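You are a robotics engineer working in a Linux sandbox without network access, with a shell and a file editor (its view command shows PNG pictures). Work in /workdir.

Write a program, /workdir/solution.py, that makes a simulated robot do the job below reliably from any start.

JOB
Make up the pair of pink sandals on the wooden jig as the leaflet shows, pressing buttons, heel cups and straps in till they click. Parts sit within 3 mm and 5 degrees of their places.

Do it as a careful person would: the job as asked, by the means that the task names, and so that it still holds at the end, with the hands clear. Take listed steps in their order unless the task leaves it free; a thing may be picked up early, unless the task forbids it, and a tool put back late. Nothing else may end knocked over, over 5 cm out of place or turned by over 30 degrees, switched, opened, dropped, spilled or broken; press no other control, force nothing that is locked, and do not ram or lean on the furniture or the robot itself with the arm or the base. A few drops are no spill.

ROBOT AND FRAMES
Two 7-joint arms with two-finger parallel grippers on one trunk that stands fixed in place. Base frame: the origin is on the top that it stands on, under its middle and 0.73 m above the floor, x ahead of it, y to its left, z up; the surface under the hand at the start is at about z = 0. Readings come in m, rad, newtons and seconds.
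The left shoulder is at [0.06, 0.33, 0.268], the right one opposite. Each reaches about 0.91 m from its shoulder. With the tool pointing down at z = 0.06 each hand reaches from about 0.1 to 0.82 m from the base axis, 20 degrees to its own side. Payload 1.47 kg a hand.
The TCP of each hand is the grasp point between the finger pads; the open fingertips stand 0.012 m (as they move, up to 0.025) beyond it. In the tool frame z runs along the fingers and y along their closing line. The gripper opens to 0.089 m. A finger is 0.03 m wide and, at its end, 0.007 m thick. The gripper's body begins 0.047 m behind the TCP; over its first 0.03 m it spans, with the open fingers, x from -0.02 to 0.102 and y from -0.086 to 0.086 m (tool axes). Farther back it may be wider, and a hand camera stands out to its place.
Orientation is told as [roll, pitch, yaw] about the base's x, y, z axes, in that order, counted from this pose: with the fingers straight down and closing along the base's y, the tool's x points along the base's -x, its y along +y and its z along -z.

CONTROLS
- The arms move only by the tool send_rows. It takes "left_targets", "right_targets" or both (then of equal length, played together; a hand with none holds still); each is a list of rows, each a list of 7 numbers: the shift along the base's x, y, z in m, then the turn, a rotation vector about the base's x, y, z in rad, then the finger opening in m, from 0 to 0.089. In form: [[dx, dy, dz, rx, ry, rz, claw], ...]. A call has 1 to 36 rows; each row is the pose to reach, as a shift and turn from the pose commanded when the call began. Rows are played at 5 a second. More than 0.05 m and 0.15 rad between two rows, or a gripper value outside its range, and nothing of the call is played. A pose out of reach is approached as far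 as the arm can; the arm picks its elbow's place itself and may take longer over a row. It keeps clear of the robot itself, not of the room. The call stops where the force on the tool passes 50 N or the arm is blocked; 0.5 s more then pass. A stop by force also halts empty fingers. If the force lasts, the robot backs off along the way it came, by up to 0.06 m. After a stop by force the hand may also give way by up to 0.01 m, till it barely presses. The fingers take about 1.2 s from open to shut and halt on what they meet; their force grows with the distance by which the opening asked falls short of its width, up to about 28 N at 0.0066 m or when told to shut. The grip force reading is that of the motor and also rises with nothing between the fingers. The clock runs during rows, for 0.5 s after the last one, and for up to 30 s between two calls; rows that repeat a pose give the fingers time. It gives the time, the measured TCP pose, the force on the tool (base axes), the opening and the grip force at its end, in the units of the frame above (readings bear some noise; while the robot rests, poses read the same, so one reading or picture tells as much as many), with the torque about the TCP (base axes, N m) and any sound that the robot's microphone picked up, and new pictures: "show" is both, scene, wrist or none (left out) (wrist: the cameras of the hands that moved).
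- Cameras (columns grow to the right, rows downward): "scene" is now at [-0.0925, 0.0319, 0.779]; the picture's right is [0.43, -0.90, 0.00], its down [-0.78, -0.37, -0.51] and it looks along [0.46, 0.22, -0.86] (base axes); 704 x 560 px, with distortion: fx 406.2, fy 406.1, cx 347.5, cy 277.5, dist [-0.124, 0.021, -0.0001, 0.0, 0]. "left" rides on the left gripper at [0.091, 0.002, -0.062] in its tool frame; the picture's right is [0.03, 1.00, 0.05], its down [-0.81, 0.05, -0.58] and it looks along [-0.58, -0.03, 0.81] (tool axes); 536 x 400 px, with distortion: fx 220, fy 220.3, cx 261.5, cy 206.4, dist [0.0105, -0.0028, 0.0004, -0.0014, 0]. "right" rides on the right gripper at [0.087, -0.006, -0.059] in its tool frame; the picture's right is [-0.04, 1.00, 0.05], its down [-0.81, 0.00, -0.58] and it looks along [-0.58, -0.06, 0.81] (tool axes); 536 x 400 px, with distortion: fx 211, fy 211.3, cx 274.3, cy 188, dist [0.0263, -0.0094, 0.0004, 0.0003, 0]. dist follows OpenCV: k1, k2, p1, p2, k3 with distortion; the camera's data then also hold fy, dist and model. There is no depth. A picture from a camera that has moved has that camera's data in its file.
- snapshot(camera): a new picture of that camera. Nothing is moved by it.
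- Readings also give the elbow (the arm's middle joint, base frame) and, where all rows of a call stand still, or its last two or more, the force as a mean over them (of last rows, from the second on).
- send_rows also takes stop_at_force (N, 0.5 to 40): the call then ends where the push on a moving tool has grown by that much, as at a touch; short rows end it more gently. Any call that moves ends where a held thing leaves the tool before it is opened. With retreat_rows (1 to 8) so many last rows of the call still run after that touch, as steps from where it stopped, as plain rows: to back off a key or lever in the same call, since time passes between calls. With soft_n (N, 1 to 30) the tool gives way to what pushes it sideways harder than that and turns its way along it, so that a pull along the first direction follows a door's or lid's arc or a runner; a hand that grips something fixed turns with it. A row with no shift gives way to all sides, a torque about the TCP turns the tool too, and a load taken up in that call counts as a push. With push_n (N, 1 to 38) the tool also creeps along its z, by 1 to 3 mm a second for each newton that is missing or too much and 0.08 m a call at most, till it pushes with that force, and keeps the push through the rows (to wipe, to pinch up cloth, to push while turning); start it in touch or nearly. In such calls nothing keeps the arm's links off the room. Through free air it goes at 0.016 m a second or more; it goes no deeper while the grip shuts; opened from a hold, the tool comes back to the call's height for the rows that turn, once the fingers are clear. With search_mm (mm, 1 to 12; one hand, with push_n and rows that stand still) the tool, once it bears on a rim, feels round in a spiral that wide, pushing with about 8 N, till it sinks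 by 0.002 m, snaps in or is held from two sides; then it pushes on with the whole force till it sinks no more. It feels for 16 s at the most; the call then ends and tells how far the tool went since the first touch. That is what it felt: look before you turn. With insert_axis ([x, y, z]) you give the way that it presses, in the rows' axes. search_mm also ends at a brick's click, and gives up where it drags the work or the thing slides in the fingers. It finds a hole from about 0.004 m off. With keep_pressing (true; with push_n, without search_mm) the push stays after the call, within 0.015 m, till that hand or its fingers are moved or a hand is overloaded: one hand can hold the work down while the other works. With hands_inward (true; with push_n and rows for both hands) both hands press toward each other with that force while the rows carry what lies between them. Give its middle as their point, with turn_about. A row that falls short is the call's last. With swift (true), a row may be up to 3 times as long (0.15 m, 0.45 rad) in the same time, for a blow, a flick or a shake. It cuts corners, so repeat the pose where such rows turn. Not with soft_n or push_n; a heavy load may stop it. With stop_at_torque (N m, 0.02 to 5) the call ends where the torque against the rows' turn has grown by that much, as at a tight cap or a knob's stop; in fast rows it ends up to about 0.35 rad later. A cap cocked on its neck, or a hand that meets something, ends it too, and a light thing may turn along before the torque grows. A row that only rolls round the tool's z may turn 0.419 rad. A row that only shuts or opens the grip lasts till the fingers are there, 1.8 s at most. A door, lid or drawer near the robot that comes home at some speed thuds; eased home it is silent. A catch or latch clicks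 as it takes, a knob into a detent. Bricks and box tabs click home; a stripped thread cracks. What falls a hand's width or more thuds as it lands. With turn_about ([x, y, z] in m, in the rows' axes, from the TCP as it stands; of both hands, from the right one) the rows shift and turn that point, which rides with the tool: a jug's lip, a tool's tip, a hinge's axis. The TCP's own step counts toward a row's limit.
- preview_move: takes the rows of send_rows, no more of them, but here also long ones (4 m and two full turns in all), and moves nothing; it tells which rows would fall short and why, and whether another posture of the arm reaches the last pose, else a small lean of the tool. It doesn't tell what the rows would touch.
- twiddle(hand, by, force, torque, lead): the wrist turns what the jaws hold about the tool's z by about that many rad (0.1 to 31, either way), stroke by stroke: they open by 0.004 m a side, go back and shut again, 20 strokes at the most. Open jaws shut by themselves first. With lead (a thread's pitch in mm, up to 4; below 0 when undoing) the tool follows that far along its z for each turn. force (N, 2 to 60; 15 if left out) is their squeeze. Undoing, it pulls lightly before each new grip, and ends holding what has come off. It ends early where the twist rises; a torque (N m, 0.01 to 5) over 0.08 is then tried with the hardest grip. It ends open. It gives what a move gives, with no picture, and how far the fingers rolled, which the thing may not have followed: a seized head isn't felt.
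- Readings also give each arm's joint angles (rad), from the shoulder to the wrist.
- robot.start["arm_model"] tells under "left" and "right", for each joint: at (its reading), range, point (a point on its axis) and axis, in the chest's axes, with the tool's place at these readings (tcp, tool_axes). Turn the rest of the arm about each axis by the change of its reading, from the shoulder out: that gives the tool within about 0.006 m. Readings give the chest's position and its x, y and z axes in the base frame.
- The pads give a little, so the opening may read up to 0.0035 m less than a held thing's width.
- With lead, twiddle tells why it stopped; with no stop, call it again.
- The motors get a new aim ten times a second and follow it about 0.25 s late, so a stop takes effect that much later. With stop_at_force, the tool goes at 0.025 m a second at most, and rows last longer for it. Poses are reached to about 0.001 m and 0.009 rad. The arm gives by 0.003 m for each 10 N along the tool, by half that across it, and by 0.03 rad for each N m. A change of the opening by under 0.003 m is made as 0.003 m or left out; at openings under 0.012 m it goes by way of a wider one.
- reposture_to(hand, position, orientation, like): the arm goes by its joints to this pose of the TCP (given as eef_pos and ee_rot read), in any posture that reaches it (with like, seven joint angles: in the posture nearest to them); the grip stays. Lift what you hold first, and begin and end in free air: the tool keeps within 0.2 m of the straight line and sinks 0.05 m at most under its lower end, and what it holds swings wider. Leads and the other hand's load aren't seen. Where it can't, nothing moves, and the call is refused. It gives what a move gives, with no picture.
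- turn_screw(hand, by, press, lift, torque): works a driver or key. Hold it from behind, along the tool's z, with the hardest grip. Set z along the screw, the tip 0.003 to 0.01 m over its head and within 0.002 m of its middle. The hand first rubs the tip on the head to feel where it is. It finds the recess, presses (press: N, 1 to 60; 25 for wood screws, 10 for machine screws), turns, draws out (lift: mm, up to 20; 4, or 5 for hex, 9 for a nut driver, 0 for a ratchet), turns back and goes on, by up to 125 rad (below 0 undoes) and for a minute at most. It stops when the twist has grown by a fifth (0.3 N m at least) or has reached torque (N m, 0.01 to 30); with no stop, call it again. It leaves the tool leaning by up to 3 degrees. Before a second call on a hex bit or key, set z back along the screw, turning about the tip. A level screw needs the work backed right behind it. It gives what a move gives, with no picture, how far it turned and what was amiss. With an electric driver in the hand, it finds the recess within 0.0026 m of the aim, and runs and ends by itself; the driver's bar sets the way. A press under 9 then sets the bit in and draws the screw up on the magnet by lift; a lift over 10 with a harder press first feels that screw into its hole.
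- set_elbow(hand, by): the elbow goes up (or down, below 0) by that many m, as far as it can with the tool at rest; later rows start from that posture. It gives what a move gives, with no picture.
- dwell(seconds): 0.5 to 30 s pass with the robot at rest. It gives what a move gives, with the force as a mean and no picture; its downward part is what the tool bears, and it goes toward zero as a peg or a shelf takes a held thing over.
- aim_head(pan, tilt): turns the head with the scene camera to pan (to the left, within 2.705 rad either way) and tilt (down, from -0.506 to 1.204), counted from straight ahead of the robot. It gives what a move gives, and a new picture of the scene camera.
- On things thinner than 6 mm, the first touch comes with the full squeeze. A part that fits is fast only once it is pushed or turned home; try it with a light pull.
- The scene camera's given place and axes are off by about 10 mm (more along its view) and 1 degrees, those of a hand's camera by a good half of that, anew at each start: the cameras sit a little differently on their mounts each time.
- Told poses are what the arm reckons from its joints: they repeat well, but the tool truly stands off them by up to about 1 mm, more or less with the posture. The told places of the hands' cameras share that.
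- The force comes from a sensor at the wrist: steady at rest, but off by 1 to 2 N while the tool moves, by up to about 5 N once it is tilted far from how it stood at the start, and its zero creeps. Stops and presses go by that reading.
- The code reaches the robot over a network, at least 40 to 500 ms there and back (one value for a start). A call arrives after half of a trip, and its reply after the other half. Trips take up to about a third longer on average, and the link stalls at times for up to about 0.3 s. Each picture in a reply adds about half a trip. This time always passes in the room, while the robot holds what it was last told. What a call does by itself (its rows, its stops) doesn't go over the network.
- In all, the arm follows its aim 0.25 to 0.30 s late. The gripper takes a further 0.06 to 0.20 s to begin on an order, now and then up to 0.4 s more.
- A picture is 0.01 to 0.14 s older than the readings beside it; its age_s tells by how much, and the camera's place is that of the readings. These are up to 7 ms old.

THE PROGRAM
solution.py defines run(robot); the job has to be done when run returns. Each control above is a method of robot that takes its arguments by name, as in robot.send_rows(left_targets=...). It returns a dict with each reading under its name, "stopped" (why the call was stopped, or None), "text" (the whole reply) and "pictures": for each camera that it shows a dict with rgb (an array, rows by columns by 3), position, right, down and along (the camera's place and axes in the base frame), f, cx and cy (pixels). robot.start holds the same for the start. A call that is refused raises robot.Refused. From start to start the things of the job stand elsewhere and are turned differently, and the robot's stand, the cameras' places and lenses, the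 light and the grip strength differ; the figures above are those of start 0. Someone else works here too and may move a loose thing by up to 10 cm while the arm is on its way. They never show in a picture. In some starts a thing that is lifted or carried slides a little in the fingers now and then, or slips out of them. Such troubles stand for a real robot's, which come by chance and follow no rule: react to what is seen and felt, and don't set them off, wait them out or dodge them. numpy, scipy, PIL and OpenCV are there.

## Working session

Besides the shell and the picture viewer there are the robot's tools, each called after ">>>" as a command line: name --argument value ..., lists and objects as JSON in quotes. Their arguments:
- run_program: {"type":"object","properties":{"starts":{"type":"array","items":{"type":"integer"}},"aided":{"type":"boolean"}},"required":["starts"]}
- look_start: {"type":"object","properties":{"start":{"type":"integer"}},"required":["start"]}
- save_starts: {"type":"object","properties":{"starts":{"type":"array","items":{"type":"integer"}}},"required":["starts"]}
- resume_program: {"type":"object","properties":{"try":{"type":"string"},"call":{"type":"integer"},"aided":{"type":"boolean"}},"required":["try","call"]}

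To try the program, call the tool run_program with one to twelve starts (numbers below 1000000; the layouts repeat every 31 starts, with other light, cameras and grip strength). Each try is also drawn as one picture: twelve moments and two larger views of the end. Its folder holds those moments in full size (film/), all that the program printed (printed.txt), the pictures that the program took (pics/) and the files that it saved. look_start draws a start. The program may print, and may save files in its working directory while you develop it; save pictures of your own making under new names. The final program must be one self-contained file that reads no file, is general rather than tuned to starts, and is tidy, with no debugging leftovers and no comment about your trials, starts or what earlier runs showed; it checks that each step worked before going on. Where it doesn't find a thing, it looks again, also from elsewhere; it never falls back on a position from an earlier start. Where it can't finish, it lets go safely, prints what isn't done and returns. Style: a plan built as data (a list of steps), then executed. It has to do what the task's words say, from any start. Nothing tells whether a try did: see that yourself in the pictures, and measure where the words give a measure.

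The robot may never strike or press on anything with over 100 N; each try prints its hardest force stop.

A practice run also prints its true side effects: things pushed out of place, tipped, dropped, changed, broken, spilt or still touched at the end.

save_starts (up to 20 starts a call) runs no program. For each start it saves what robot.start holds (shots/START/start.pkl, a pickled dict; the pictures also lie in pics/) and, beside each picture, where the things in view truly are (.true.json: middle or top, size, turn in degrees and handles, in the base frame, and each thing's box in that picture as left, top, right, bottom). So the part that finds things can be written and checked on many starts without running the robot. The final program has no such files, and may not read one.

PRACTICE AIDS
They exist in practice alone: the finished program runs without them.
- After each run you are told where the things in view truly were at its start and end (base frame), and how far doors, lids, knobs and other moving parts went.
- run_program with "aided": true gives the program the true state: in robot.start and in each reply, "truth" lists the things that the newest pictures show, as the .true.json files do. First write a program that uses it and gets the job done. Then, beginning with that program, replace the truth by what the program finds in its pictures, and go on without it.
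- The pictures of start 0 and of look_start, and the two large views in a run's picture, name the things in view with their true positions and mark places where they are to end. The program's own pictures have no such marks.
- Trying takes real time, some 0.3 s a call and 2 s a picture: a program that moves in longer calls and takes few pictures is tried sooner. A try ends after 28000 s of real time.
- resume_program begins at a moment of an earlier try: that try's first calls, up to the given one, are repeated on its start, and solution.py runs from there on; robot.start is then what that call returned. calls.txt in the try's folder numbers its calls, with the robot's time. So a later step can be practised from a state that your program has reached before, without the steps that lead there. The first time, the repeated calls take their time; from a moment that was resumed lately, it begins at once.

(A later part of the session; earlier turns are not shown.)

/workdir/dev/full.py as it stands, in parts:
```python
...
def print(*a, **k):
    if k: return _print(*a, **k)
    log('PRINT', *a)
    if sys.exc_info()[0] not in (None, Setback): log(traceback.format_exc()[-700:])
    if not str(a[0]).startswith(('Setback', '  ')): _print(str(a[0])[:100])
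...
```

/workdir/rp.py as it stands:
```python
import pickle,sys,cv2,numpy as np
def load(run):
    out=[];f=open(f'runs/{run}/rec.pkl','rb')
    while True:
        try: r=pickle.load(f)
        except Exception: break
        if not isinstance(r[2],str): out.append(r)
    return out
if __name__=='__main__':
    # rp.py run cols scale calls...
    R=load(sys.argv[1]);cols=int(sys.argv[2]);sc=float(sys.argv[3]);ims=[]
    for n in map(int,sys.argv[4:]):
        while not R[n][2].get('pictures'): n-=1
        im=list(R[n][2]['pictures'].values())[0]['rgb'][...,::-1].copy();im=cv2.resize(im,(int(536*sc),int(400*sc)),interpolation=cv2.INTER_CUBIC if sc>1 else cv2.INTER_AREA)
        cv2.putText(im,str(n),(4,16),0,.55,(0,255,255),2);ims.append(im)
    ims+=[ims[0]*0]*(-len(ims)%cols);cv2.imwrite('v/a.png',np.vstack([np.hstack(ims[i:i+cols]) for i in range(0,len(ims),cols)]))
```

```bash
cd /workdir && sed -n 1805,2224p solution.py
```

```text
Seat = namedtuple("Seat", "kind sandal base place")  # the place is in mm, in the frame of the base

# How high over its seat, in mm, each kind of part first meets it.
LEADS = {"outsole": PIN_HEIGHT, "midsole": 28, "footbed": 15.3, "button": 6.5, **dict.fromkeys(UPPERS, TAB_DEPTH)}
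# The offsets, in mm, at which a part is offered to its seat till it goes in.
FEELERS = (0, 0), (-1, 0), (1, 0), (0, -1), (0, 1), (-2.2, 0), (2.2, 0)
# How each snapping part is pressed: the fingers' opening and the spot between their tips, in mm.
PRESSES = {"button": (8.5, (0, 0, 9.6)), "heel cup": (34, (13, 0, 31.8)),
           **{kind: (7, (0, 0, strap["top"])) for kind, strap in STRAPS.items()}}
SILENCES = 2  # a part that lies deep enough and takes more hard presses than this without a click is home already
RESEATINGS = 2  # how often a part that stands proud under a press is set on anew before it is pressed harder
ASKEW = 5 * MM  # the misfit of a sandal that is no longer between the pins


class Maker(Scout):
    """Fits the parts."""

    def __init__(self, robot):
        super().__init__(robot)
        self.mishaps, self.strays, self.offers, self.silences = [], set(), Counter(), Counter()
        self.presses, self.cocked, self.pops = Counter(), False, 0

    def astray(self, part, news):
        """A setback after which the part has to be looked for."""
        self.strays.add(part)
        return Setback(f"the {part.kind} {news}")

    def base(self, seat):
        return next(part for part in self.bench.parts + [self.bench.jig]
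                    if part.kind == seat.base and part.side in (0, seat.sandal))

    def pose_of(self, seat):
        return self.base(seat).pose @ frame(np.multiply(seat.place, (1, seat.sandal, 1)) * MM * self.bench.scale)

    def misfit(self, part, seat):
        """How far a part's farthest point is off the seat; sideways, where the jig leaves play, it counts half."""
        points = part.shape.solid * part.scale
        return min(norm((apply(pose, points) - apply(self.pose_of(seat), points)) * (.5, .5, 1), axis=1).max()
                   for pose in twins(part, part.pose, 15))

    def choose(self, seat):
        """A loose part for the seat: one that lies on the jig, or else the one farthest toward its side."""
        for last in (False, True):
            loose = [part for part in self.bench.parts
                     if part.kind == seat.kind and part.side in (0, seat.sandal) and not part.seat]
            if loose:
                return max(loose, key=lambda part: (self.bench.on_jig(part), part.middle[1] * seat.sandal))
            if not last:
                self.survey()
        raise Setback(f"no loose {seat.kind} is to be seen")

    def covers(self, part):
        """Whether a part is a loose sole that lies on the jig and hides what has been fitted there."""
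        return part.kind in ("midsole", "footbed") and not part.seat and self.bench.on_jig(part)

    def place(self, seat):
        """Brings a part onto its seat; one that was felt to be cocked there is set on anew."""
        part, cocked, self.cocked = self.choose(seat), self.cocked, False
        for _ in range(5):
            if self.misfit(part, seat) < 3 * MM and not cocked:
                part.seat = seat
                return
            planner, covering = Planner(self.bench, self.arms, part, self.mishaps), self.covers(part)
            transfer = planner.transfer(self.pose_of(seat))
            failures = sum(norm(tool[:3, 3] - part.middle) < 0.08 for _, tool in self.mishaps)
            if (not transfer or failures % 4 == 3) and (stroke := planner.stroke()):
                self.slide(part, stroke)
                raise self.astray(part, "had to be pushed into the open")
            if not transfer:
                raise self.astray(part, "leaves no room for a grip")
            self.mishaps.append((transfer.arm, transfer.pose @ transfer.grip))
            self.pick(part, transfer)
            self.mishaps.pop()
            if transfer.final and not covering:
                self.insert(seat, inv(self.pose_of(seat)) @ transfer.target)
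                return
            self.set_down(planner.refuge(self.hold) if transfer.final else transfer.target)
            if covering:
                self.straighten(seat.sandal)
        raise Setback(f"the {part.kind} didn't come to lie as needed")

    def verify(self, arm, part, least, slack=1):
        """Checks in a new picture that the part is about where it is thought to be, and measures it."""
        if not self.bench.confirm([arm.look()], part, least, slack):
            raise self.astray(part, "wasn't where it was expected")

    def hover(self, arm, tool, width, part):
        """Checks the part from over a pose, with the fingers as far out of the picture as there is room for."""
        relief, goal = Relief(self.bench), raised(tool, HOVER)
        for claw in np.linspace(width + 0.03 if width > 0.021 else WIDE_OPEN, width + 2 * PLAY, 5).clip(0, WIDE_OPEN):
            hand = apply(goal, np.vstack(hand_points(claw)))
            if relief.sunk(hand, NEAR) < 0 and arm.intrusion(hand) < -0.025:
                break
        self.go(arm, goal, claw)
        self.verify(arm, part, LIKELY)

    def slide(self, part, stroke):
        """Pushes the part gently over the bench with the closed fingers."""
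        arm, first, last, _ = stroke
        self.mishaps.append((arm, first))
        self.hover(arm, first, 0, part)
        arm.move(claw=0)
        arm.move(first, last, pace=0.005, stop_at_force=5)
        part.pose = nudged(part.pose, gap(arm.pose, first) * (.5, .5, 0, 0, 0, 0))
        arm.move(nudged(arm.pose, 0.1 * gap(first, arm.pose)), raised(arm.pose, HOVER), pace=0.01)

    def pick(self, part, transfer):
        arm, part.pose = transfer.arm, transfer.pose
        self.hover(arm, part.pose @ transfer.grip, transfer.width, part)
        arm.move(claw=transfer.width + 2 * PLAY)
        if not arm.can_follow(tool := part.pose @ transfer.grip):
            raise Setback(f"the {arm.name} arm can't get down to the {part.kind}")
        arm.move(raised(tool, HOVER), withdrawn(tool, 0.02), pace=0.02)
        arm.move(tool, pace=0.005, stop_at_force=6)
        if norm(gap(arm.pose, tool)[:3]) > 3 * MM:
            raise self.astray(part, "or something beside it stopped the fingers")
        arm.move(claw=transfer.width - SQUEEZES.get(part.kind, 8 * MM))
        arm.move()
        self.hold = Hold(arm, part, transfer.width)
        if not self.hold.kept:
            raise Setback(f"the fingers didn't close on the {part.kind}")
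        self.carry(raised(arm.pose, 0.012), pace=0.006)
        self.carry(raised(tool, 0.035))
        self.hold.measure(arm.look())

    def carry(self, *legs, pace=0.015):
        if not self.hold.arm.move(*legs, pace=pace):
            raise Setback(self.hold.arm.stopped)

    def release(self):
        """Opens the fingers, lifts them off and notes where the part was left."""
        hold, arm, self.hold = self.hold, self.hold.arm, None
        hold.part.pose = arm.pose @ inv(hold.grip)
        arm.move(arm.pose)
        arm.move(claw=hold.width + 2 * PLAY)
        arm.move(clear := withdrawn(arm.pose, 0.023), raised(clear, 0.027), pace=0.012, rest=1)

    def set_down(self, pose):
        """Puts the held part down on the bare top in this pose."""
        hold, arm = self.hold, self.hold.arm
        self.go(arm, raised(pose @ hold.grip, 0.035))
        hold.measure(arm.look())
        tool, lowest = pose @ hold.grip, max(hold.overhang(Relief(self.bench, hold.part), pose), -2 * MM)
        self.carry(raised(tool, lowest + 0.009))
        arm.move(raised(tool, lowest), pace=0.0015, stop_at_force=3)
        self.release()
        hold.part.pose = pose
        self.verify(arm, hold.part, LIKELY)

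    def over(self, seat, twist, height, aside=(0, 0)):
        """The tool's pose that holds the part over the seat; twist is the part's pose against the seat's own."""
        return raised(self.pose_of(seat) @ frame(np.r_[aside, 0] * MM) @ twist @ self.hold.grip, height)

    def sight(self, seat, twist):
        """Measures the seat past the held part; a sole hides it, so it is looked at from both sides."""
        hold, arm, base, views = self.hold, self.hold.arm, self.base(seat), []
        asides = [self.over(seat, twist, 0.06, (0, 80 * side * seat.sandal)) for side in SIDES]
        for tool in asides if seat.kind in SOLES else [self.over(seat, twist, 0.033)]:
            if arm.posture(tool) is not None:
                self.go(arm, tool)
                views.append(arm.look())
                hold.measure(views[-1])
        bare = base.seat and not any(part.seat and self.base(part.seat) is base for part in self.bench.parts)
        if not self.bench.confirm(views, base, FAINT, 0.4) and bare:
            raise self.astray(base, "isn't to be seen on its seat")

    def offer(self, seat, twist, aside):
        """Lowers the held part toward the seat, a little aside of it; tells whether it went in."""
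        hold, arm, part = self.hold, self.hold.arm, self.hold.part
        lead, sole = LEADS[part.kind] * MM * part.scale, part.kind in SOLES
        start = self.over(seat, twist, lead + 0.004)
        self.carry(at_height(start, max(arm.pose[2, 3], start[2, 3])), start)
        hold.measure(view := arm.look())
        if not sole:
            self.bench.confirm([view], self.base(seat), LIKELY, 0.2)
        lowest = max(-MM if sole else 1.5 * MM, hold.overhang(Relief(self.bench, part), self.pose_of(seat) @ twist))
        if lowest > lead - 3.5 * MM:
            raise Setback(f"the {part.kind} has slid too deep between the fingers")
        arm.settle(nudged(self.over(seat, twist, lead + 0.0025, aside), arm.yielding(-Z)))
        feet, height = np.array([(x * MM * sole, 0, 0) for x, _ in DOWELS]), lead
        for _ in range(3):
            way = self.over(seat, twist, lowest)[2, 3] - arm.pose[2, 3]
            through = arm.move(arm.shifted(Z * way), pace=0.002, stop_at_force=4 if hold.soft else 7)
            if sole:
                hold.measure(arm.look())
            before, height = height, apply(inv(self.pose_of(seat)) @ arm.pose @ inv(hold.grip), feet)[:, 2].max()
            if through or not lowest + 2.2 * MM < height < before - MM:
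                break
        return height < max(lowest + 2.2 * MM, lead - 6 * MM) or not hold.kept

    def insert(self, seat, twist):
        """Sets the held part on the seat, and checks it there."""
        arm, part, clicks = self.hold.arm, self.hold.part, self.hold.arm.clicks
        self.sight(seat, twist)
        for number in range(len(FEELERS)):
            self.offers[seat] += number > 0
            aside = FEELERS[self.offers[seat] % len(FEELERS) if number else 0]
            if self.offer(seat, twist, aside) or arm.clicks > clicks:
                break
        else:
            raise Setback(f"the {part.kind} didn't go onto its seat")
        self.release()
        part.home = arm.clicks > clicks
        if part.kind in SOLES:
            part.pose = nudged(part.pose, gap(self.pose_of(seat), part.pose) * (0, 0, 0, 1, 1, 0))
        self.verify(arm, part, FAINT, 3)
        if self.misfit(part, seat) > (3 if part.kind in SOLES else 4.5) * MM:
            raise self.astray(part, "doesn't sit on its seat")
        part.seat = seat

    def touching(self, part, spot, opening, closing=Y):
        """An arm and a pose of its tool, as upright as it can reach, with the fingertips at a spot of the part."""
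        yaws = bearing(closing) + np.array([-0.5, 0.5]) * np.pi
        tools = [pose @ frame(spot, rot(Z * yaw) @ rot(Y * lean * DEG) @ DOWN) @ frame(-Z * fingertip(opening))
                 for pose in twins(part, self.pose_of(part.seat)) for yaw in yaws for lean in range(-12, 13, 4)]
        options = list(itertools.product(self.arms, tools))
        efforts = [norm(gap(tool, arm.pose)) + arm.strain(tool) + 2000 * tool[2, 2] for arm, tool in options]
        for arm, tool in (options[number] for number in np.argsort(efforts)):
            if all(arm.posture(raised(tool, height)) is not None for height in (0.015, -0.005)):
                return arm, tool
        raise Setback(f"no hand gets onto the {part.kind}")

    def press(self, seat):
        """Presses the part on the seat with the fingertips, harder and harder, till it clicks or proves cocked."""
        part = self.bench.on(seat)
        opening, spot = (np.multiply(size, MM * part.scale) for size in PRESSES[seat.kind])
        arm, touch = self.touching(part, spot, opening)
        self.go(arm, raised(touch, 0.015), opening)
        arm.move(rest=2)
        arm.settle(raised(touch, 0.005))
        zero, clicks = arm.force[2], arm.clicks
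        arm.dab(arm.shifted(Z * (touch[2, 3] + MM - arm.pose[2, 3]), 34))
        self.presses[seat] += 1
        for force in (32, 38, 43):
            if arm.clicks == clicks and not self.cocked:
                way = min(touch[2, 3] + MM - arm.pose[2, 3], 0) * (arm.force[2] - zero < 5)
                arm.move(arm.shifted(Z * way, max(force + zero - arm.force[2], 0)), pace=0.007)
                proud = arm.pose[2, 3] > touch[2, 3] + 2 * MM and arm.force[2] - zero > 15
                self.cocked = proud and arm.clicks == clicks and self.presses[seat] <= RESEATINGS
        self.silences[seat] += arm.clicks == clicks and arm.pose[2, 3] < touch[2, 3] + MM
        part.home = arm.clicks > clicks or self.silences[seat] > SILENCES
        if not arm.move(raised(touch, 0.002), raised(touch, 0.02)):
            arm.move(raised(touch, 0.02))
        if not part.home:
            raise self.astray(part, "didn't click")
        part.pose = min(twins(part, self.pose_of(seat)), key=lambda pose: norm(pose - part.pose))

    def offset(self, seat):
        """The seat's place, in mm, in the frame of its sandal's outsole."""
        if seat.kind == "outsole":
            return np.zeros(3)
        return self.offset(self.base(seat).seat) + np.multiply(seat.place, (1, seat.sandal, 1))

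    def arrange(self, parts, pose):
        """Notes that the fitted parts of a sandal lie on an outsole with this pose."""
        for part in parts:
            part.pose = pose @ frame(self.offset(part.seat) * MM * self.bench.scale)

    def locate(self, parts):
        """The outsole as new pictures show it, with the fitted parts of its sandal taken as one thing."""
        def best(guesses, spans):
            fits = (Fit(views, shape, guess, self.bench.scale, (.007, .007, .004, .1, .05, .08, 0), spans, screens)
                    for guess in guesses)
            return max((Part("outsole", parts[0].side, fit) for fit in fits), key=lambda part: part.score)

        shape, nest = joined([(part.shape, self.offset(part.seat)) for part in parts]), self.pose_of(parts[0].seat)
        screens = [part.triangles for part in self.bench.parts if part not in parts and self.bench.on_jig(part)]
        views = self.look_at(parts[0].middle, 0.22, 3)
        seen = best([nest], SPANS)
        if seen.score < LIKELY or self.misfit(seen, parts[0].seat) > ASKEW:
            shifts = itertools.product((-0.014, 0, 0.014), (-0.014, 0, 0.014), np.arange(-30, 31, 10) * DEG)
            seen = best([seen.pose] + [nest @ frame((x, y, 0.009), rot(Z * yaw)) for x, y, yaw in shifts],
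                        (14, 10, *SPANS))
            if seen.score < (LIKELY + SURE) / 2:
                raise Setback("a sandal can't be made out on the jig")
        return seen

    def shift(self, parts, goal):
        """Takes a sandal by its waist, lifts it over the pins and sets it down in this pose."""
        outsole, size = parts[0], MM * self.bench.scale
        pinch = PINCHES["outsole", outsole.side][0]
        top = max(apply(inv(outsole.pose), part.skin)[:, 2].max() for part in parts)
        spot, width = np.r_[np.multiply(pinch.middle[:2], size), max(top - 0.062, 3 * MM)], pinch.width * size
        arm, tool = self.touching(outsole, spot, width, pinch.closing)
        tool = outsole.pose @ inv(self.pose_of(outsole.seat)) @ tool
        self.go(arm, withdrawn(tool, 0.085), width + 3 * PLAY)
        arm.move(tool, pace=0.005, stop_at_force=6)
        if norm(gap(arm.pose, tool)[:3]) < 8 * MM:
            tool = goal @ inv(outsole.pose) @ arm.pose
            over = raised(tool, (PIN_HEIGHT + 9) * size)
            arm.move(claw=width - 8 * MM)
            for _ in range(3):
                if arm.move(at_height(arm.pose, over[2, 3]), over, pace=0.004, stop_at_force=10):
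                    break
            arm.move(at_height(arm.pose, tool[2, 3]), pace=0.002, stop_at_force=7)
            arm.move(claw=width + 3 * PLAY)
            self.arrange(parts, goal)
        arm.move(withdrawn(arm.pose, 0.085), pace=0.012)

    def fitted(self, sandal):
        """The parts that are on the seats of a sandal, with its outsole first."""
        parts = [part for part in self.bench.parts if part.seat and part.seat.sandal == sandal]
        return sorted(parts, key=lambda part: part.kind != "outsole")

    def straighten(self, sandal):
        """Checks that a sandal still lies between the jig's pins, and sets it back there if it doesn't."""
        if not (parts := self.fitted(sandal)) or any(map(self.covers, self.bench.parts)):
            return
        for shifts in range(3):
            seen = self.locate(parts)
            askew = self.misfit(seen, parts[0].seat) > ASKEW
            if askew or shifts:
                self.arrange(parts, seen.pose)
            if not askew:
                return
            self.strays |= {part for part in self.bench.parts if not part.seat and self.bench.on_jig(part)}
            self.shift(parts, self.pose_of(parts[0].seat))
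            self.seek_strays()
        raise Setback("a sandal doesn't stay between the pins")

    def heed_pops(self, sandal):
        """If something was heard to spring loose, has the sandal's parts pressed once more, with or without a click."""
        heard, self.pops = self.pops, sum(arm.pops for arm in self.arms)
        for part in self.fitted(sandal):
            if self.pops > heard and part.home and part.kind in PRESSES:
                spot = apply(part.pose, np.multiply([PRESSES[part.kind][1]], MM * part.scale))
                if Relief(self.bench, part).sunk(spot, WIDE) < 0:
                    part.home, self.silences[part.seat] = False, SILENCES
                else:
                    print(f"A {part.kind} may have sprung loose where the fingers can't get at it.")

    def inspect(self, seat):
        """Makes sure that a finished sandal is in its place."""
        self.straighten(seat.sandal)
        self.bench.on(seat).home = True

    def put_back(self):
        """Lifts a part that is still held clear of its seat and returns it to the bench, to be looked at afresh."""
        if (hold := self.hold) and hold.kept:
            self.strays.add(hold.part)
            self.mishaps.append((hold.arm, hold.origin @ hold.grip))
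            hold.arm.move(raised(hold.arm.pose, 0.035), pace=0.01)
            hold.part.pose = hold.origin
            if self.bench.on_jig(hold.part):
                hold.part.pose = Planner(self.bench, self.arms, hold.part, self.mishaps).refuge(hold)
            self.set_down(hold.part.pose)

    def let_go(self):
        """Frees the working hand, with anything that it still holds lowered till it touches."""
        arm = self.busy
        if self.hold:
            if self.hold.kept:
                arm.move(at_height(arm.pose, self.bench.table + 0.03), pace=0.004, stop_at_force=3)
            self.strays.add(self.hold.part)
            self.release()
        elif arm and arm.pose[2, 3] < 0.07:
            arm.move(raised(arm.pose, 0.05), pace=0.015)

    def seek_strays(self):
        while self.strays:
            self.seek(self.strays.pop())


# ---------------------------------------------------------------- the plan

Step = namedtuple("Step", "action seat")

# The leaflet, picture by picture: the part, the layers that it goes on, and its places on the left sandal.
LEAFLET = [("outsole", ["jig"], [(0, SANDAL_OFFSET)]),
           ("midsole", ["outsole"], [(0, 0)]),
           ("footbed", ["outsole", "midsole"], [(0, 0)]),
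           ("button", ["footbed"], DOWELS),
           ("heel cup", ["footbed"], DOWELS[:1]),
           ("buckle strap", ["footbed"], [STRAPS["buckle strap"]["at"]]),
           ("flower strap", ["footbed"], [STRAPS["flower strap"]["at"]])]
PLAN = [Step(action, Seat(kind, sandal, layers[0], (*place, sum(THICKNESS[layer] for layer in layers))))
        for kind, layers, places in LEAFLET for sandal in SIDES for place in places
        for action in (["place"] if kind in SOLES else ["place", "press"])]
PLAN += [Step("inspect", step.seat) for step in PLAN if step.seat.kind == "outsole"]
ATTEMPTS = 15  # for each step
SURVEY_EVERY = 6  # attempts at one step


def describe(step):
    sandal = {LEFT: "left", RIGHT: "right"}[step.seat.sandal]
    return f"{step.action} the {step.seat.kind} of the {sandal} sandal"


def open_steps(bench):
    """The steps of the plan that are still to do."""
    parts = {part.seat: part for part in bench.parts} if bench else {}
    return [step for step in PLAN
            if step.seat not in parts or (step.action != "place" and not parts[step.seat].home)]


def run(robot):
    maker, attempts = Maker(robot), Counter()

    def attempt(action, *arguments):
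        try:
            action(*arguments)
        except (Setback, robot.Refused, ValueError, IndexError, cv2.error) as setback:
            print(f"Setback: {setback}")
            return False
        return True

    while (steps := open_steps(maker.bench)) and attempts[steps[0]] < ATTEMPTS:
        attempts[steps[0]] += 1
        if maker.bench is None or attempts[steps[0]] % SURVEY_EVERY == 0:
            attempt(maker.survey)
            continue
        action, seat = steps[0]
        if not attempt(getattr(maker, action), seat):
            for remedy in (maker.put_back, maker.let_go, maker.seek_strays):
                attempt(remedy)
            attempt(maker.straighten, seat.sandal)
        maker.heed_pops(seat.sandal)
    for arm in maker.arms:
        attempt(maker.park, arm)
    print("Not done: " + "; ".join(map(describe, steps)) if steps else "Both sandals are made up.")
```

```bash
cd /workdir && sed -n 245,600p solution.py; cat dev/rec.py dev/full.py dev/replay.py dev/stub.py
```

```text
             for z, out in ((0, -2.2), (0, 2.1), (top - 2.1, 1.9), (top, 2.1), (top, -1.8), (top - 2.1, -2))]
            for point, normal, top in zip(path, normals, heights)]
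    return Shape([("pink pink white white white pink", wall), tab(-CUP_RADIUS, 0, 3.2, 10),
                  tab(CUP_TAB, CUP_RADIUS, 10, 3.2), tab(CUP_TAB, -CUP_RADIUS, 10, 3.2)])


def button_shape():
    profile = (0, 11.4), (7, 11.4), (9, 8), (9.7, 3)
    return Shape([("teal", [circle(0, 0, z, radius, 20) for z, radius in profile])],
                 [("hole", circle(0, 0, 0, 3.35)[::-1])])


# Shapes by kind and side; the side is 0 for parts that fit either sandal.
SHAPES = {(kind, side): sole_shape(kind, side) for kind in SOLES for side in SIDES}
SHAPES.update({(kind, 0): strap_shape(kind) for kind in STRAPS})
SHAPES.update({("heel cup", 0): cup_shape(), ("button", 0): button_shape(), ("jig", 0): jig_shape()})
SHAPES["rack", 0] = Shape([("wood", [oblong(0, 0, z, *RACK_SIZE) for z in (0, THICKNESS["rack"])])])
SHAPES["leaflet", 0] = Shape([("white", [oblong(x + 2, 0, z, 4, LEAFLET_SIZE[1])
                                         for x, z in ((0, 0), LEAFLET_SIZE[::2])])])

WIDE_OPEN = 0.089
PLAY = 5 * MM  # between a part and each finger that is about to close on it


def fingertip(opening):
    """How far beyond the TCP the fingers end: they swing forward on their links as they close."""
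    return np.sqrt(0.055 ** 2 - (opening / 2 - 0.009) ** 2) - 0.030


def hand_shape(opening):
    """What the gripper hides from its own camera, in the tool's frame."""
    tip, inner = fingertip(opening) / MM, opening / MM / 2
    lofts = [("unseen", [oblong(0, 0, -44, 44, 70), oblong(0, 0, -70, 70, 100), oblong(0, 0, -130, 80, 110)])]
    for sign in (1, -1):
        profile = (tip + 1.5, 0, 8), (tip - 18, 0, 10), (tip - 30, 0, 17), (tip - 52, 0, 35), (tip - 68, -20, 35)
        finger = [oblong(0, sign * (inner + (a + b) / 2), z, 33, b - a + 1) for z, a, b in profile]
        lofts.append(("unseen", finger + [oblong(0, sign * 35, -95, 33, 60)]))
    return Shape(lofts)


def hand_points(width):
    """Points on the fingers, as they close on this width, and on the rest of the hand, in the tool's frame."""
    tip, inner, play = fingertip(width) / MM, width / MM / 2, PLAY / MM

    def section(back, thickness, across, along):
        return [(x, sign * (inner + y), tip - back) for sign in (1, -1)
                for y in np.linspace(play + thickness, 1, across) for x in np.linspace(-15, 15, along)]

    fingers = section(0, 7.5, 4, 9) + section(8, 8.5, 3, 3) + section(18, 10, 3, 3) + section(30, 17, 3, 3)
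    body = section(41, 28, 2, 3) + section(52, 41, 3, 3) + section(68, 41, 1, 3)
    body += oblong(0, 0, -47, 40, 60) + oblong(0, 0, -72, 60, 100) + oblong(0, 0, -100, 40, 130)
    body += [point for z in (-95, -130, -170, -210, -250, -295) for point in circle(0, 0, z, 42, 8)]
    body += oblong(93, 0, -48, 26, 32) + oblong(103, 0, -72, 36, 32) + [(93, 0, -45), (70, 0, -75)]
    return np.array(fingers) * MM, np.array(body) * MM


# ---------------------------------------------------------------- arms

DOWN = np.diag([-1.0, 1.0, -1.0])
WRIST = 0.247  # from the TCP back to the wrist's knuckle
SAG = 0.05  # how far the elbow may sink on the way
STRETCHED = 0.45  # the elbow's angle at the arm's full reach
HOUSING = 0.1  # how far the elbow's housing stands out along its axis
GIVE = 0.27 * MM  # how far the wrist yields to each newton along the tool
JOINT_GIVE = np.array([0.75, 0.8, 1.6, 1.6, 1.6, 1, 0]) * 1e-3  # how far the joints yield to each newton metre


class Setback(Exception):
    """An action did not go as it should; the step is begun again from a fresh look."""


def flipped(joints):
    """Whether the wrist is turned over, so that it bulges out beyond the hand."""
    return joints[5] < 0 and abs(joints[4]) > np.pi / 2


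def plain(joints):
    """Of the two sets of shoulder angles for one posture, that with the upper arm less rolled."""
    other = np.r_[wrapped(joints[:3] * (1, -1, 1) + (np.pi, 0, np.pi)), joints[3:]]
    return other if abs(joints[2]) > np.pi / 2 else joints


class Arm:
    """One arm with its camera. Poses are true ones: the readings, corrected by the calibration."""

    def __init__(self, robot, name):
        self.robot, self.name = robot, name
        start = robot.start
        chest = frame(start["chest position"], np.array(start["chest axes"]).T)
        model = start["arm_model"][name]
        self.zero, self.limits = np.array(model["at"]), np.array(model["range"]).T + [[0.07], [-0.07]]
        self.pivots, self.axes = apply(chest, model["point"]), unit(model["axis"] @ chest[:3, :3].T)
        self.home = chest @ frame(model["tcp"], rot(rotvec(np.array(model["tool_axes"]).T)))
        self.shoulder = self.pivots[0]
        self.joint_errors, self.gains = np.zeros(7), np.ones(3, np.float32)
        self.clicks = self.pops = self.losses = self.free_readings = 0
        self.read(start)
        self.aim, self.claw = self.told, min(self.opening, WIDE_OPEN)
        self.mount = self.told_mount = inv(self.told) @ told_camera(start["pictures"][name])

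    def read(self, reply):
        self.joints = np.array(reply[self.name + "_joint angles"])
        turn = Rotation.from_euler("xyz", reply[self.name + "_ee_rot"]).as_matrix()
        self.told = frame(reply[self.name + "_eef_pos"], turn @ DOWN)
        self.opening, self.squeeze = reply[self.name + "_width"], reply[self.name + "_gripper_force"]
        self.force = np.array(reply[self.name + "_ft_force"])
        self.stopped = reply["stopped"] or ("the arm fell short" if "out of reach" in reply["text"] else None)
        self.clicks += any(sound in str(reply.get("heard")) for sound in ("snap", "click"))
        self.pops += "pop" in str(reply.get("heard"))
        self.losses += "left the tool" in str(self.stopped)

    @property
    def pose(self):
        return nudged(self.told, self.chain(self.joints)[2] @ self.joint_errors)

    def chain(self, joints):
        """The tool's pose, the joints' places and the Jacobian at these joint angles."""
        turn, shift, pivots, axes = np.eye(3), np.zeros(3), np.zeros((7, 3)), np.zeros((7, 3))
        for k in range(7):
            pivots[k], axes[k] = turn @ self.pivots[k] + shift, turn @ self.axes[k]
            turn = turn @ rot(self.axes[k] * (joints[k] - self.zero[k]))
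            shift = pivots[k] - turn @ self.pivots[k]
        tool = frame(shift, turn) @ self.home
        return tool, pivots, np.r_[np.cross(axes, tool[:3, 3] - pivots).T, axes.T]

    def solve(self, goal, joints):
        """Joint angles for the goal, found from the given ones with the elbow kept up; or None."""
        low, high = self.limits
        joints = np.clip(plain(joints), low, high)
        for count in range(40):
            tool, _, jacobian = self.chain(joints)
            weights = np.array([1, 1, 1, .2, .2, .2])
            error, jacobian = gap(goal, tool) * weights, jacobian * weights[:, None]
            wish = -0.5 * joints[2] * np.eye(7)[2] * (count < 20)
            for _ in range(2):
                step = wish + jacobian.T @ np.linalg.solve(jacobian @ jacobian.T + 1e-4 * np.eye(6),
                                                           error - jacobian @ wish)
                held = ((joints <= low) & (step < 0)) | ((joints >= high) & (step > 0))
                jacobian[:, held] = 0
            if abs(step).max() < 0.002:
                break
            joints = np.clip(joints + step * min(1, 0.5 / abs(step).max()), low, high)
        return joints if norm(error) < 0.001 else None

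    def extents(self, tools):
        """For each tool pose, the span from the shoulder to the wrist, and the cosine of the wrist's roll."""
        axis = tools[..., :3, 2]
        knuckle = tools[..., :3, 3] - WRIST * axis - self.shoulder
        outward = unit(knuckle * (1, 1, 0))
        outward = unit(outward - axis * (outward * axis).sum(-1, keepdims=True))
        return norm(knuckle - 0.076 * outward, axis=-1), (tools[..., :3, 0] * outward).sum(-1)

    def strain(self, tools):
        """A rough cost of each tool pose: the arm stretched or folded, or the wrist near the end of its roll."""
        span, roll = self.extents(tools)
        return (np.interp(span, (0.155, 0.182, 0.26, 0.56, 0.655), (3, 0.6, 0, 0, 0.6), np.inf, np.inf)
                + np.interp(roll, (-0.98, -0.85), (0.6, 0)))

    def intrusion(self, points):
        """For each set of points on this hand, how deep the deepest lies in the head's post or an arm's stand."""
        other_arm = self.shoulder[:2] * (1, -1), np.interp(points[..., 2], (0.1, 0.18), (0.065, 0.125))
        posts = (self.shoulder[:2], 0.065), ((0, 0), 0.06), other_arm
        return np.max([(radius - norm(points[..., :2] - place, axis=-1)).max(-1) for place, radius in posts], 0)

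    def posture(self, goal):
        """Comfortable joint angles for the goal, or None."""
        if np.isinf(self.strain(goal)):
            return None
        heading = bearing(apply(goal, -Z * WRIST) - self.shoulder)
        seed = np.array([heading * self.axes[0, 2], 0.2, 0, 2, 0, 1.2, 0])
        roll = wrapped(bearing(goal[:3, 0]) - bearing(self.chain(seed)[0][:3, 0]))
        roll *= np.sign(self.chain(seed)[2][5, 6])
        rolls = [roll] if abs(roll) < 2.2 else [roll, roll - np.sign(roll) * 2 * np.pi]
        found = [self.solve(goal, np.r_[seed[:6], roll]) for roll in rolls]
        found = [q for q in found if q is not None and q[3] > 0.62 and abs(q[4]) < 2.2 and not flipped(q)]
        return min(found, key=lambda q: abs(q[2]) + 0.06 * abs(q[6] - self.joints[6]), default=None)

    def curves(self, goal, joints):
        """Two ways to the goal: level, with the tool turning about the vertical, and the way of the joints."""
        if (start := self.solve(self.pose, self.joints)) is None:
            start = plain(self.joints)
        count = int(max(abs(joints - start).max() / 0.08, norm(gap(goal, self.pose)[:3]) / 0.016)) + 3
        jointed = np.array([self.pose] + [self.chain(q)[0] for q in np.linspace(start, joints, count)[1:-1]] + [goal])
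        yaw = sum(gap(b, a)[5] for a, b in itertools.pairwise(jointed))
        *_, sine, cosine = Rotation.from_rotvec(gap(goal, self.pose)[3:]).as_quat()
        yaw += wrapped(2 * np.arctan2(sine, cosine) - yaw)
        tilt, level = rotvec(rot(-Z * yaw) @ goal[:3, :3] @ self.pose[:3, :3].T), jointed.copy()
        level[:, :3, :3] = [rot(Z * yaw * share) @ rot(tilt * share) for share in np.linspace(0, 1, count)]
        level[:, :3, :3] @= self.pose[:3, :3]
        level[:, :3, 3] += WRIST * (level - jointed)[:, :3, 2]
        level[:, 2, 3] = np.linspace(self.pose[2, 3], goal[2, 3], count)
        return level, jointed

    def aims(self, legs, pace):
        """Aims at even steps along each leg, which is a pose to go straight to or a curve of poses."""
        error = self.chain(self.joints)[2] @ self.joint_errors
        aims = [self.aim]
        for leg in legs:
            knots = [aims[-1]] + [nudged(pose, -error) for pose in np.reshape(leg, (-1, 4, 4))]
            steps = np.array([gap(b, a) for a, b in itertools.pairwise(knots)])
            lengths = np.maximum(norm(steps[:, :3], axis=1) / pace, norm(steps[:, 3:], axis=1) / 0.145) + 1e-6
            ends = np.r_[0, np.cumsum(lengths)]
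            for station in np.linspace(0, ends[-1], int(ends[-1]) + 2)[1:]:
                k = np.searchsorted(ends, station) - 1
                aims.append(nudged(knots[k], steps[k] * (station - ends[k]) / lengths[k]))
        return aims[1:] or aims

    def rows(self, aims):
        """The aims as the robot takes them; turns count on beyond a half turn."""
        rows, last = [], np.zeros(3)
        for aim in aims:
            shift, turn = np.split(gap(aim, self.aim), 2)
            last = turn - 2 * np.pi * unit(turn) * (norm(turn - last) > np.pi)
            rows.append([*shift.tolist(), *last.tolist(), self.claw])
        return {self.name + "_targets": rows}

    def move(self, *legs, claw=None, pace=0.048, rest=0, **options):
        """Moves along the legs, then stands for rest rows; tells whether it got through without a stop."""
        if claw is not None:
            self.claw = float(np.clip(claw, 0, WIDE_OPEN))
        aims = self.aims(legs, pace)
        return self.play(aims + aims[-1:] * rest, **options)

    def play(self, aims, **options):
        for first in range(0, len(aims), 36):
            batch = aims[first:first + 36]
            self.read(self.robot.send_rows(**self.rows(batch), **options))
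            self.track(batch[-1])
            if self.stopped:
                return False
        return True

    def track(self, aim):
        """Keeps up with the commanded pose, which the robot doesn't tell: a mean of where the free tool stands."""
        lag = gap(self.told, aim)
        if self.stopped or norm((lag - self.yielding(self.force))[:3]) > 0.006:
            self.aim, self.free_readings = nudged(self.told, -self.yielding(self.force)), 0
        elif norm(self.force) < 3:
            self.free_readings += 1
            self.aim = nudged(aim, lag / min(self.free_readings, 5))
        else:
            self.aim = aim

    def yielding(self, force):
        """The step by which the tool gives way to a force."""
        jacobian, axis = self.chain(self.joints)[2], self.told[:3, 2]
        return jacobian @ (JOINT_GIVE * (force @ jacobian[:3])) + np.r_[GIVE * (force @ axis) * axis, 0, 0, 0]

    def shifted(self, by, push=0):
        """A leg that moves the commanded pose by a vector, and then on so as to push down so many newtons harder."""
        goal = nudged(self.aim, gap(self.pose, self.told) + np.r_[by, 0, 0, 0])
        return [goal, nudged(goal, self.yielding(-Z * push))]

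    def dab(self, leg):
        """Goes along the leg and, after a moment, straight back."""
        aims = self.aims([leg], 0.012)
        self.play([*aims, aims[-1], self.aim])

    def settle(self, goal):
        """Goes to a goal close by, and makes up for what the joints fall short of it sideways."""
        through = self.move(goal, pace=0.01)
        for _ in range(3):
            miss = gap(goal, self.pose)[:3] * (1, 1, 0)
            through = through and (norm(miss) < 0.4 * MM or self.move(self.shifted(0.8 * miss)))
        if not through:
            raise Setback(self.stopped)

    def sag(self, joints):
        """How far the elbow is below the highest place that it could swing to."""
        pivots = self.chain(joints)[1] - self.shoulder
        line = unit(pivots[5])
        spoke = pivots[3] - line * (pivots[3] @ line)
        return norm(spoke) * norm(line[:2]) - spoke[2]

    def raise_elbow(self):
        """Brings the elbow up; one that has passed through the full stretch is first bent the right way again."""
        if self.joints[3] < STRETCHED:
            inward = unit((self.shoulder - self.told[:3, 3]) * (1, 1, 0))
            self.reposture(frame(3 * MM * inward) @ self.told, np.r_[self.joints[:3], 1.2, self.joints[4:]])
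        if (sag := self.sag(self.joints)) > SAG / 2:
            self.read(self.robot.set_elbow(hand=self.name, by=float(sag)))
            self.track(self.aim)

    def course(self, aims):
        """The postures in which the arm will come to the aims, one after the other."""
        joints, postures = self.joints, []
        for aim in aims:
            for _ in range(2):
                tool, _, jacobian = self.chain(joints)
                joints = joints + np.linalg.pinv(jacobian, 1e-3) @ gap(aim, tool)
            postures.append(joints)
        return postures

    def stretch(self, postures):
        """The postures up to that in which the elbow, which drifts on the way, needs raising."""
        limit = self.sag(self.joints) + SAG
        return postures[:next((k for k, joints in enumerate(postures, 1) if self.sag(joints) > limit), None)]

    def cruise(self, legs, pace):
        """Goes along the legs for one stretch; tells whether it arrived."""
        aims = self.aims(legs, pace)
        count = len(self.stretch(self.course(aims)))
        if not self.play(aims[:count]):
            raise Setback(self.stopped)
        return count == len(aims)

    def can_follow(self, *legs):
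        aims = self.aims(legs, 0.048)
        return "fall short" not in self.robot.preview_move(**self.rows(aims[::-(len(aims) // 36 + 1)][::-1]))["text"]

    def keeps_posture(self, legs, joints):
        """Whether the legs neither let the elbow droop onto the bench nor turn the wrist over, unless that is meant."""
        postures = self.course(self.aims(legs, 0.048))
        tool, pivots, jacobian = self.chain(last := self.stretch(postures)[-1])
        droops = self.sag(last) > 1.5 * SAG and tool[2, 3] < 0.2 and pivots[3, 2] - HOUSING * jacobian[5, 3] < 0.29
        return not droops and (flipped(joints) or not flipped(postures[-1]))

    def reposture(self, goal, joints):
        """Goes to the goal by the joints, into the posture nearest to the given one."""
        angles = Rotation.from_matrix(goal[:3, :3] @ DOWN).as_euler("xyz")
        self.read(self.robot.reposture_to(hand=self.name, position=goal[:3, 3].tolist(),
                                          orientation=angles.tolist(), like=joints.tolist()))
        self.aim, self.free_readings = goal, 2

    def swing(self, goal, joints):
        """Changes the posture; if need be in steps with the upper arm nearly plumb, where the shoulder turns freely."""
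        try:
            self.reposture(goal, joints)
        except self.robot.Refused:
            first, last = ((q[0], np.copysign(0.2, q[1]), q[2], 1.6, 0, 1.7, q[6]) for q in (self.joints, joints))
            for between in np.linspace(first, last, 6):
                self.reposture(self.chain(between)[0], between)
            self.reposture(goal, joints)

    def lookout(self, heading, distance, turn, lean, height):
        """A tool pose by its place about the arm's stand; angles are in degrees."""
        place = self.shoulder * (1, 1, 0) + rot(Z * heading * DEG) @ (distance, 0, height)
        return frame(place, rot(Z * (heading + turn) * DEG) @ rot(Y * lean * DEG) @ DOWN)

    def aloft(self, pose, height):
        """The pose lifted to a height, upright, and at an easy distance from the arm's stand."""
        place = self.shoulder + 0.36 * unit((apply(pose, -0.2 * Z) - self.shoulder) * (1, 1, 0))
        return at_height(frame(place, levelling(-pose[:3, 2]) @ pose[:3, :3]), height)

    def facing(self, target, distance, yaw, lean):
        """The tool pose in which the camera looks at the target, leaning from straight down toward yaw."""
        axis = self.mount[:3, 2]
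        turn = rot(Z * yaw) @ rot(Y * (np.arctan2(-axis[0], axis[2]) - lean)) @ DOWN
        return frame(target - turn @ apply(self.mount, Z * distance), turn)

    def look(self):
        return View(self, self.robot.snapshot(camera=self.name)["pictures"][self.name])


# ---------------------------------------------------------------- pictures and calibration

import pickle, time, traceback
np.set_printoptions(suppress=True, precision=2, linewidth=200)
LOG = open('log.txt', 'w')
def log(*a):
    print(f'[{Rec.n} t{Rec.t:.0f}]', *a, file=LOG, flush=True)
class Rec:
    n = 0; t = 0
    def __init__(s, r):
        s.r = r; s.start = r.start; s.Refused = r.Refused; s.f = open('rec.pkl', 'wb'); pickle.dump(('start', {}, dict(r.start)), s.f); Rec.truth = r.start.get('truth'); Rec.last = r.start
    def __getattr__(s, name):
        def call(**kw):
            try: r = getattr(s.r, name)(**kw)
            except s.r.Refused as e:
                pickle.dump((name, kw, str(e)), s.f); log('REFUSED', name, str(e)); raise
            Rec.n += 1; Rec.t = r.get('t', Rec.t); pickle.dump((name, kw, dict(r)), s.f); s.f.flush()
            if r.get('pictures'): Rec.truth = r.get('truth')
            if 't' in r:
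                Rec.last = r
                extra = [l for l in r['text'].split('\n') if not l.startswith(('t:', 'left_', 'right_', 'chest', 'head', 'stops so', 'left joints', 'right joints'))]
                if extra: log('  >', ' | '.join(extra)[:260])
            elif name == 'preview_move' and 'short' in r['text']: log('  >', r['text'][:200])
            return r
        return call
import sys
def note(*a, part=None, pose=None, dump=None):
    if dump is not None:
        views, shape, screens, nest, scale, others = dump
        vs = [{k: v for k, v in w.__dict__.items() if k not in ('arm', 'hand')} for w in views]
        pickle.dump((vs, shape.makings, screens, nest, scale, [(p.kind, p.side, p.pose, bool(p.seat)) for p in others], Rec.truth), open(f'dump{Rec.n}.pkl', 'wb')); return
    a = [round(float(x), 3) if isinstance(x, (float, np.floating)) else x for x in a]
    if part is not None and Rec.truth:
        m = apply(pose, part.shape.middle * part.scale); K = [k for k in Rec.truth if part.kind in k['name']]
        if K: k = min(K, key=lambda k: norm(k['centre'] - m)); a += ['vs truth', (m - k['centre']) * 1000, k['tilt']]
    log(*a)
_print, _run = print, run
def print(*a, **k):
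    if k: return _print(*a, **k)
    log('PRINT', *a)
    if sys.exc_info()[0] not in (None, Setback): log(traceback.format_exc()[-700:])
    if not str(a[0]).startswith(('Setback', '  ')): _print(str(a[0])[:100])
def run(robot):
    t = time.time()
    try: _run(Rec(robot))
    except Exception: log(traceback.format_exc()); raise
    finally: log('real', time.time() - t, 'cpu', time.process_time())
import pickle,sys,glob,time
from rp import load
for f in sorted(glob.glob('src/*.py')): exec(open(f).read())
np.set_printoptions(suppress=True,precision=2,linewidth=200)
def replay(run,ncal):
    R=load(run)
    class Rb: start=R[0][2]
    arms={n:Arm(Rb,n) for n in('left','right')};V={}
    for n,(name,kw,r) in enumerate(R):
        if 't' in r:
            for a in arms.values(): a.read(r)
        if name=='snapshot' and kw['camera'] in arms: V[n]=View(arms[kw['camera']],r['pictures'][kw['camera']]);V[n].truth=r.get('truth');V[n].n=n
    cloud=calibrate(list(arms.values()),list(V.values())[:ncal])
    for v in V.values(): v.update()
    return R,arms,V,cloud
def overlay(V,shape,pose,scale,size=400,screens=()):
    out=[]
    for v in V:
        u=v.project(apply(pose,shape.points*scale)).clip([0,0],[536,400]);c=(u.min(0)+u.max(0))/2;r=np.ptp(u,axis=0).max()/2+6;k=size/2/r
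        M=np.array([[k,0,size/2-k*c[0]],[0,k,size/2-k*c[1]]]);im=cv2.warpAffine(v.raw[...,::-1].copy(),M,(size,size),flags=cv2.INTER_CUBIC)
        for q in contours([v],shape,pose,scale,2,screens):
            for p,sg in zip(q.pixels,q.signed): cv2.circle(im,tuple(np.round((M@np.r_[p,1])*8).astype(int)),8,(0,255,0) if sg else (255,255,0),-1,cv2.LINE_AA,3)
        out.append(im)
    return out
def sheet(ims,f='v/a.png',cols=4):
    ims=ims+[ims[0]*0]*(-len(ims)%cols);cv2.imwrite(f,np.vstack([np.hstack(ims[i:i+cols]) for i in range(0,len(ims),cols)]))
def run(robot):
    s = robot.start
    h = min(("left", "right"), key=lambda h: s[h + "_eef_pos"][2])
    print(h, [s.get(k) for k in ("t", h + "_eef_pos", h + "_ee_rot", h + "_ft_force", h + "_wrist_torque", h + "_width", h + "_joint angles")])
    print([l for l in s["text"].split("\n") if not l.startswith(("t:", "left", "right", "chest", "head"))])
```

```bash
cd /workdir && for s in 272 275 276; do echo == $s; awk 'NF>4' runs/106_start$s/calls.txt | cut -c1-200 | head -20; ls runs/106_start$s; done
```

```text
== 272
calls.txt
film
film.png
pics
printed.txt
solution.py
== 275
calls.txt
film
film.png
pics
printed.txt
solution.py
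== 276
calls.txt
film
film.png
pics
printed.txt
solution.py
```

```bash
cd /workdir && cat pc.py pt.py; cat runs/106_start272/printed.txt; python - <<'E'
import re
for s in (272,):
    L=[l.split() for l in open(f'runs/106_start{s}/calls.txt')]
    prev=0;out=[]
    for l in L:
        t=float(l[1]);n=int(l[0])
        if n>380: out.append(f"{n}{ {'send_rows':'r','preview_move':'p','snapshot':'S','set_elbow':'e','reposture_to':'R'}.get(l[3],l[3])}{t-prev:.1f}" if l[3]=='send_rows' else {'preview_move':'p','snapshot':'S','set_elbow':'e','reposture_to':'R'}.get(l[3],l[3]))
        prev=t
    print(' '.join(out))
E
```

```text
# pc.py RUN from to : calls.txt between two picture numbers
import sys,glob,os,json
run=sys.argv[1];L=[l.split() for l in open(f'runs/{run}/calls.txt')]
fs=sorted((int(os.path.basename(f).split('_')[0]),f) for f in glob.glob(f'runs/{run}/pics/*.json'));fs=[x for x in fs if x[0]]
k=0;on=False
for l in L:
    if l[3]=='snapshot':
        n,f=fs[k];k+=1;on=int(sys.argv[2])<=n<=int(sys.argv[3])
        if on: d=json.load(open(f));print('\n',l[0],l[1],'PIC',os.path.basename(f)[:-5],d['position'],d['along'],end=' | ')
    elif on: print(l[0],l[1],l[3][:4],end='; ')
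import sys,glob,os,json
run=sys.argv[1];L=[l.split() for l in open(f'runs/{run}/calls.txt')]
fs=sorted((int(os.path.basename(f).split('_')[0]),f) for f in glob.glob(f'runs/{run}/pics/*.json'));fs=[x for x in fs if x[0]]
k=0;t=0;cur=None;out=[]
for l in L:
    dt=float(l[1])-t;t=float(l[1])
    if l[3]=='snapshot': cur=[fs[k][0],l[0],[]];out.append(cur);k+=1
    elif cur: cur[2].append(f'{dt:.1f}' if l[3]=='send_rows' else l[3][:3])
for n,c,s in out:
    if n in map(int,sys.argv[2:]) or (len(sys.argv)==2 and len(s)>8 and s[0]!='pre' and False) or (len(sys.argv)==2 and len(s)>7 and s[0] in('pre','set')): print(n,'call',c,' '.join(s))
Both sandals are made up.
381r1.2 382r1.1 S p 385r2.2 S 387r1.4 S 389r1.0 390r0.8 391r0.8 392r0.9 393r1.4 394r0.8 395r1.2 396r1.8 S 398r1.6 p 400r1.1 401r1.2 402r1.0 403r1.2 404r1.0 p 406r3.6 407r1.2 p 409r5.6 S 411r2.1 p 413r1.4 414r1.4 415r1.8 416r0.8 417r1.2 418r1.1 S p 421r2.8 S 423r1.3 S 425r1.0 426r1.4 427r0.8 428r1.1 429r1.8 S 431r1.7 p 433r0.8 434r1.2 435r0.9 436r0.8 437r1.8 438r1.0 p 440r5.4 p 442r4.6 443r1.4 S 445r0.9 p 447r1.5 448r1.6 449r1.2 450r0.8 451r1.0 452r1.0 S p 455r2.8 S 457r1.4 S 459r0.9 460r0.8 461r0.9 462r0.8 463r1.7 464r0.9 465r1.2 466r1.8 S 468r1.8 p 470r0.8 471r1.2 472r0.8 473r0.8 474r0.8 475r1.0 476r1.6 477r1.1 p 479r1.9 480r1.4 S 482r1.3 p 484r1.4 485r1.7 486r1.2 487r0.8 488r1.2 489r1.0 S p 492r2.4 S 494r1.6 S 496r1.0 497r0.8 498r0.8 499r0.9 500r1.4 501r0.8 502r1.0 503r1.9 S 505r1.8 p 507r0.8 508r1.2 509r0.8 510r0.8 511r1.6 512r1.0 p 514r4.2 p 516r7.9 517r2.7 S 519r1.3 p 521r1.4 522r1.6 523r1.4 524r0.9 525r1.0 526r1.2 S p 529r2.2 S 531r1.4 S 533r1.0 534r0.9 535r0.8 536r0.8 537r1.4 538r0.8 539r1.3 540r1.8 S 542r1.3 p 544r1.0 545r1.2 546r1.0 547r0.8 548r0.8 549r0.9 550r1.6 551r1.0 p 553r3.3 554r1.4 S 556r1.5 p 558r1.4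 559r1.6 560r1.4 561r0.8 562r1.3 563r1.0 S p 566r3.7 S 568r1.4 S 570r1.1 571r1.6 572r0.8 573r1.0 574r1.8 S 576r1.3 p 578r1.0 579r1.3 580r0.8 581r0.8 582r0.8 583r0.8 584r1.7 585r1.1 p 587r3.8 p 589r3.6 590r1.9 S 592r1.5 p 594r1.4 595r1.4 596r1.2 597r0.8 598r1.3 599r1.0 S p 602r4.1 S 604r1.2 605r2.2 606r0.8 607r1.0 608r1.8 S p 611r3.9 p 613r6.2 614r2.2 S 616r1.5 p 618r1.4 619r1.4 620r2.0 621r0.8 622r1.0 623r1.0 S p 626r2.0 S 628r1.4 S 630r1.0 631r1.4 632r0.9 633r1.2 634r1.8 S 636r1.7 p 638r1.2 639r1.3 640r0.9 641r1.7 642r1.0 p 644r7.5 645r1.8 S 647r1.7 p 649r1.4 650r1.4 651r1.5 652r0.8 653r1.2 654r1.0 S p 657r6.6 S 659r1.2 660r2.3 661r0.8 662r1.0 663r1.9 S p 666r5.4 p 668r2.8 669r2.1 S 671r1.3 p 673r1.4 674r1.4 675r2.0 676r0.8 677r1.2 678r1.1 S p 681r3.8 e p 684r2.8 S 686r1.2 687r2.0 688r0.8 689r1.0 690r1.8 S p 693r1.8 694r1.5 S 696r1.3 p 698r1.4 699r1.4 700r1.5 701r0.8 702r1.2 703r1.0 S p 706r2.6 S 708r1.5 S 710r1.1 711r0.8 712r0.8 713r1.4 714r0.9 715r1.2 716r1.8 S 718r1.7 p 720r1.2 721r1.3 722r1.0 723r1.6 724r1.0 p 726r4.7 727r2.0 S 729r1.3 p 731r1.4 732r1.6 733r1.8 734r0.8 735r1.2 736r1.0 S p 739r7.8 740r2.4 e p 743r1.0 S 745r1.2 746r1.9 747r0.8 748r1.2 749r1.8 S p 752r2.2 753r1.3 S 755r1.3 p 757r1.4 758r1.4 759r1.2 760r0.8 761r1.0 762r1.1 S p 765r3.5 S 767r1.4 S 769r1.0 770r0.8 771r0.8 772r0.9 773r1.4 774r0.8 775r1.2 776r1.8 S 778r1.9 p 780r1.2 781r1.3 782r1.0 783r0.8 784r0.8 785r0.8 786r1.4 787r1.1 p 789r4.2 790r1.8 S 792r1.3 p 794r1.4 795r1.4 796r1.4 797r0.8 798r1.1 799r1.0 S e p 803r5.3 S 805r1.3 806r2.1 807r0.8 808r1.2 809r1.8 S p 812r5.2 p 814r6.5 815r1.8 S 817r1.2 p 819r1.4 820r1.4 821r1.8 822r0.8 823r1.2 824r1.2 S p 827r6.6 S 829r1.2 830r2.1 831r0.8 832r1.3 833r1.8 S p 836r4.1 p 838r5.7 839r2.0 S 841r1.3 p 843r1.4 844r1.4 845r1.8 846r0.8 847r1.1 848r1.0 S p 851r2.5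 S 853r1.5 S 855r1.0 856r0.9 857r1.4 858r0.8 859r1.0 860r1.8 S 862r1.9 p 864r1.2 865r1.2 866r1.0 867r0.8 868r0.8 869r2.2 870r1.0 p 872r1.4 873r1.8 S p 876r2.2 877r0.9 S p 880r1.8 881r0.9 S p 884r1.5 885r0.9 S p 888r2.4 889r0.8 S p 892r2.3 893r0.8 S p 896r4.9 p 898r0.8
```

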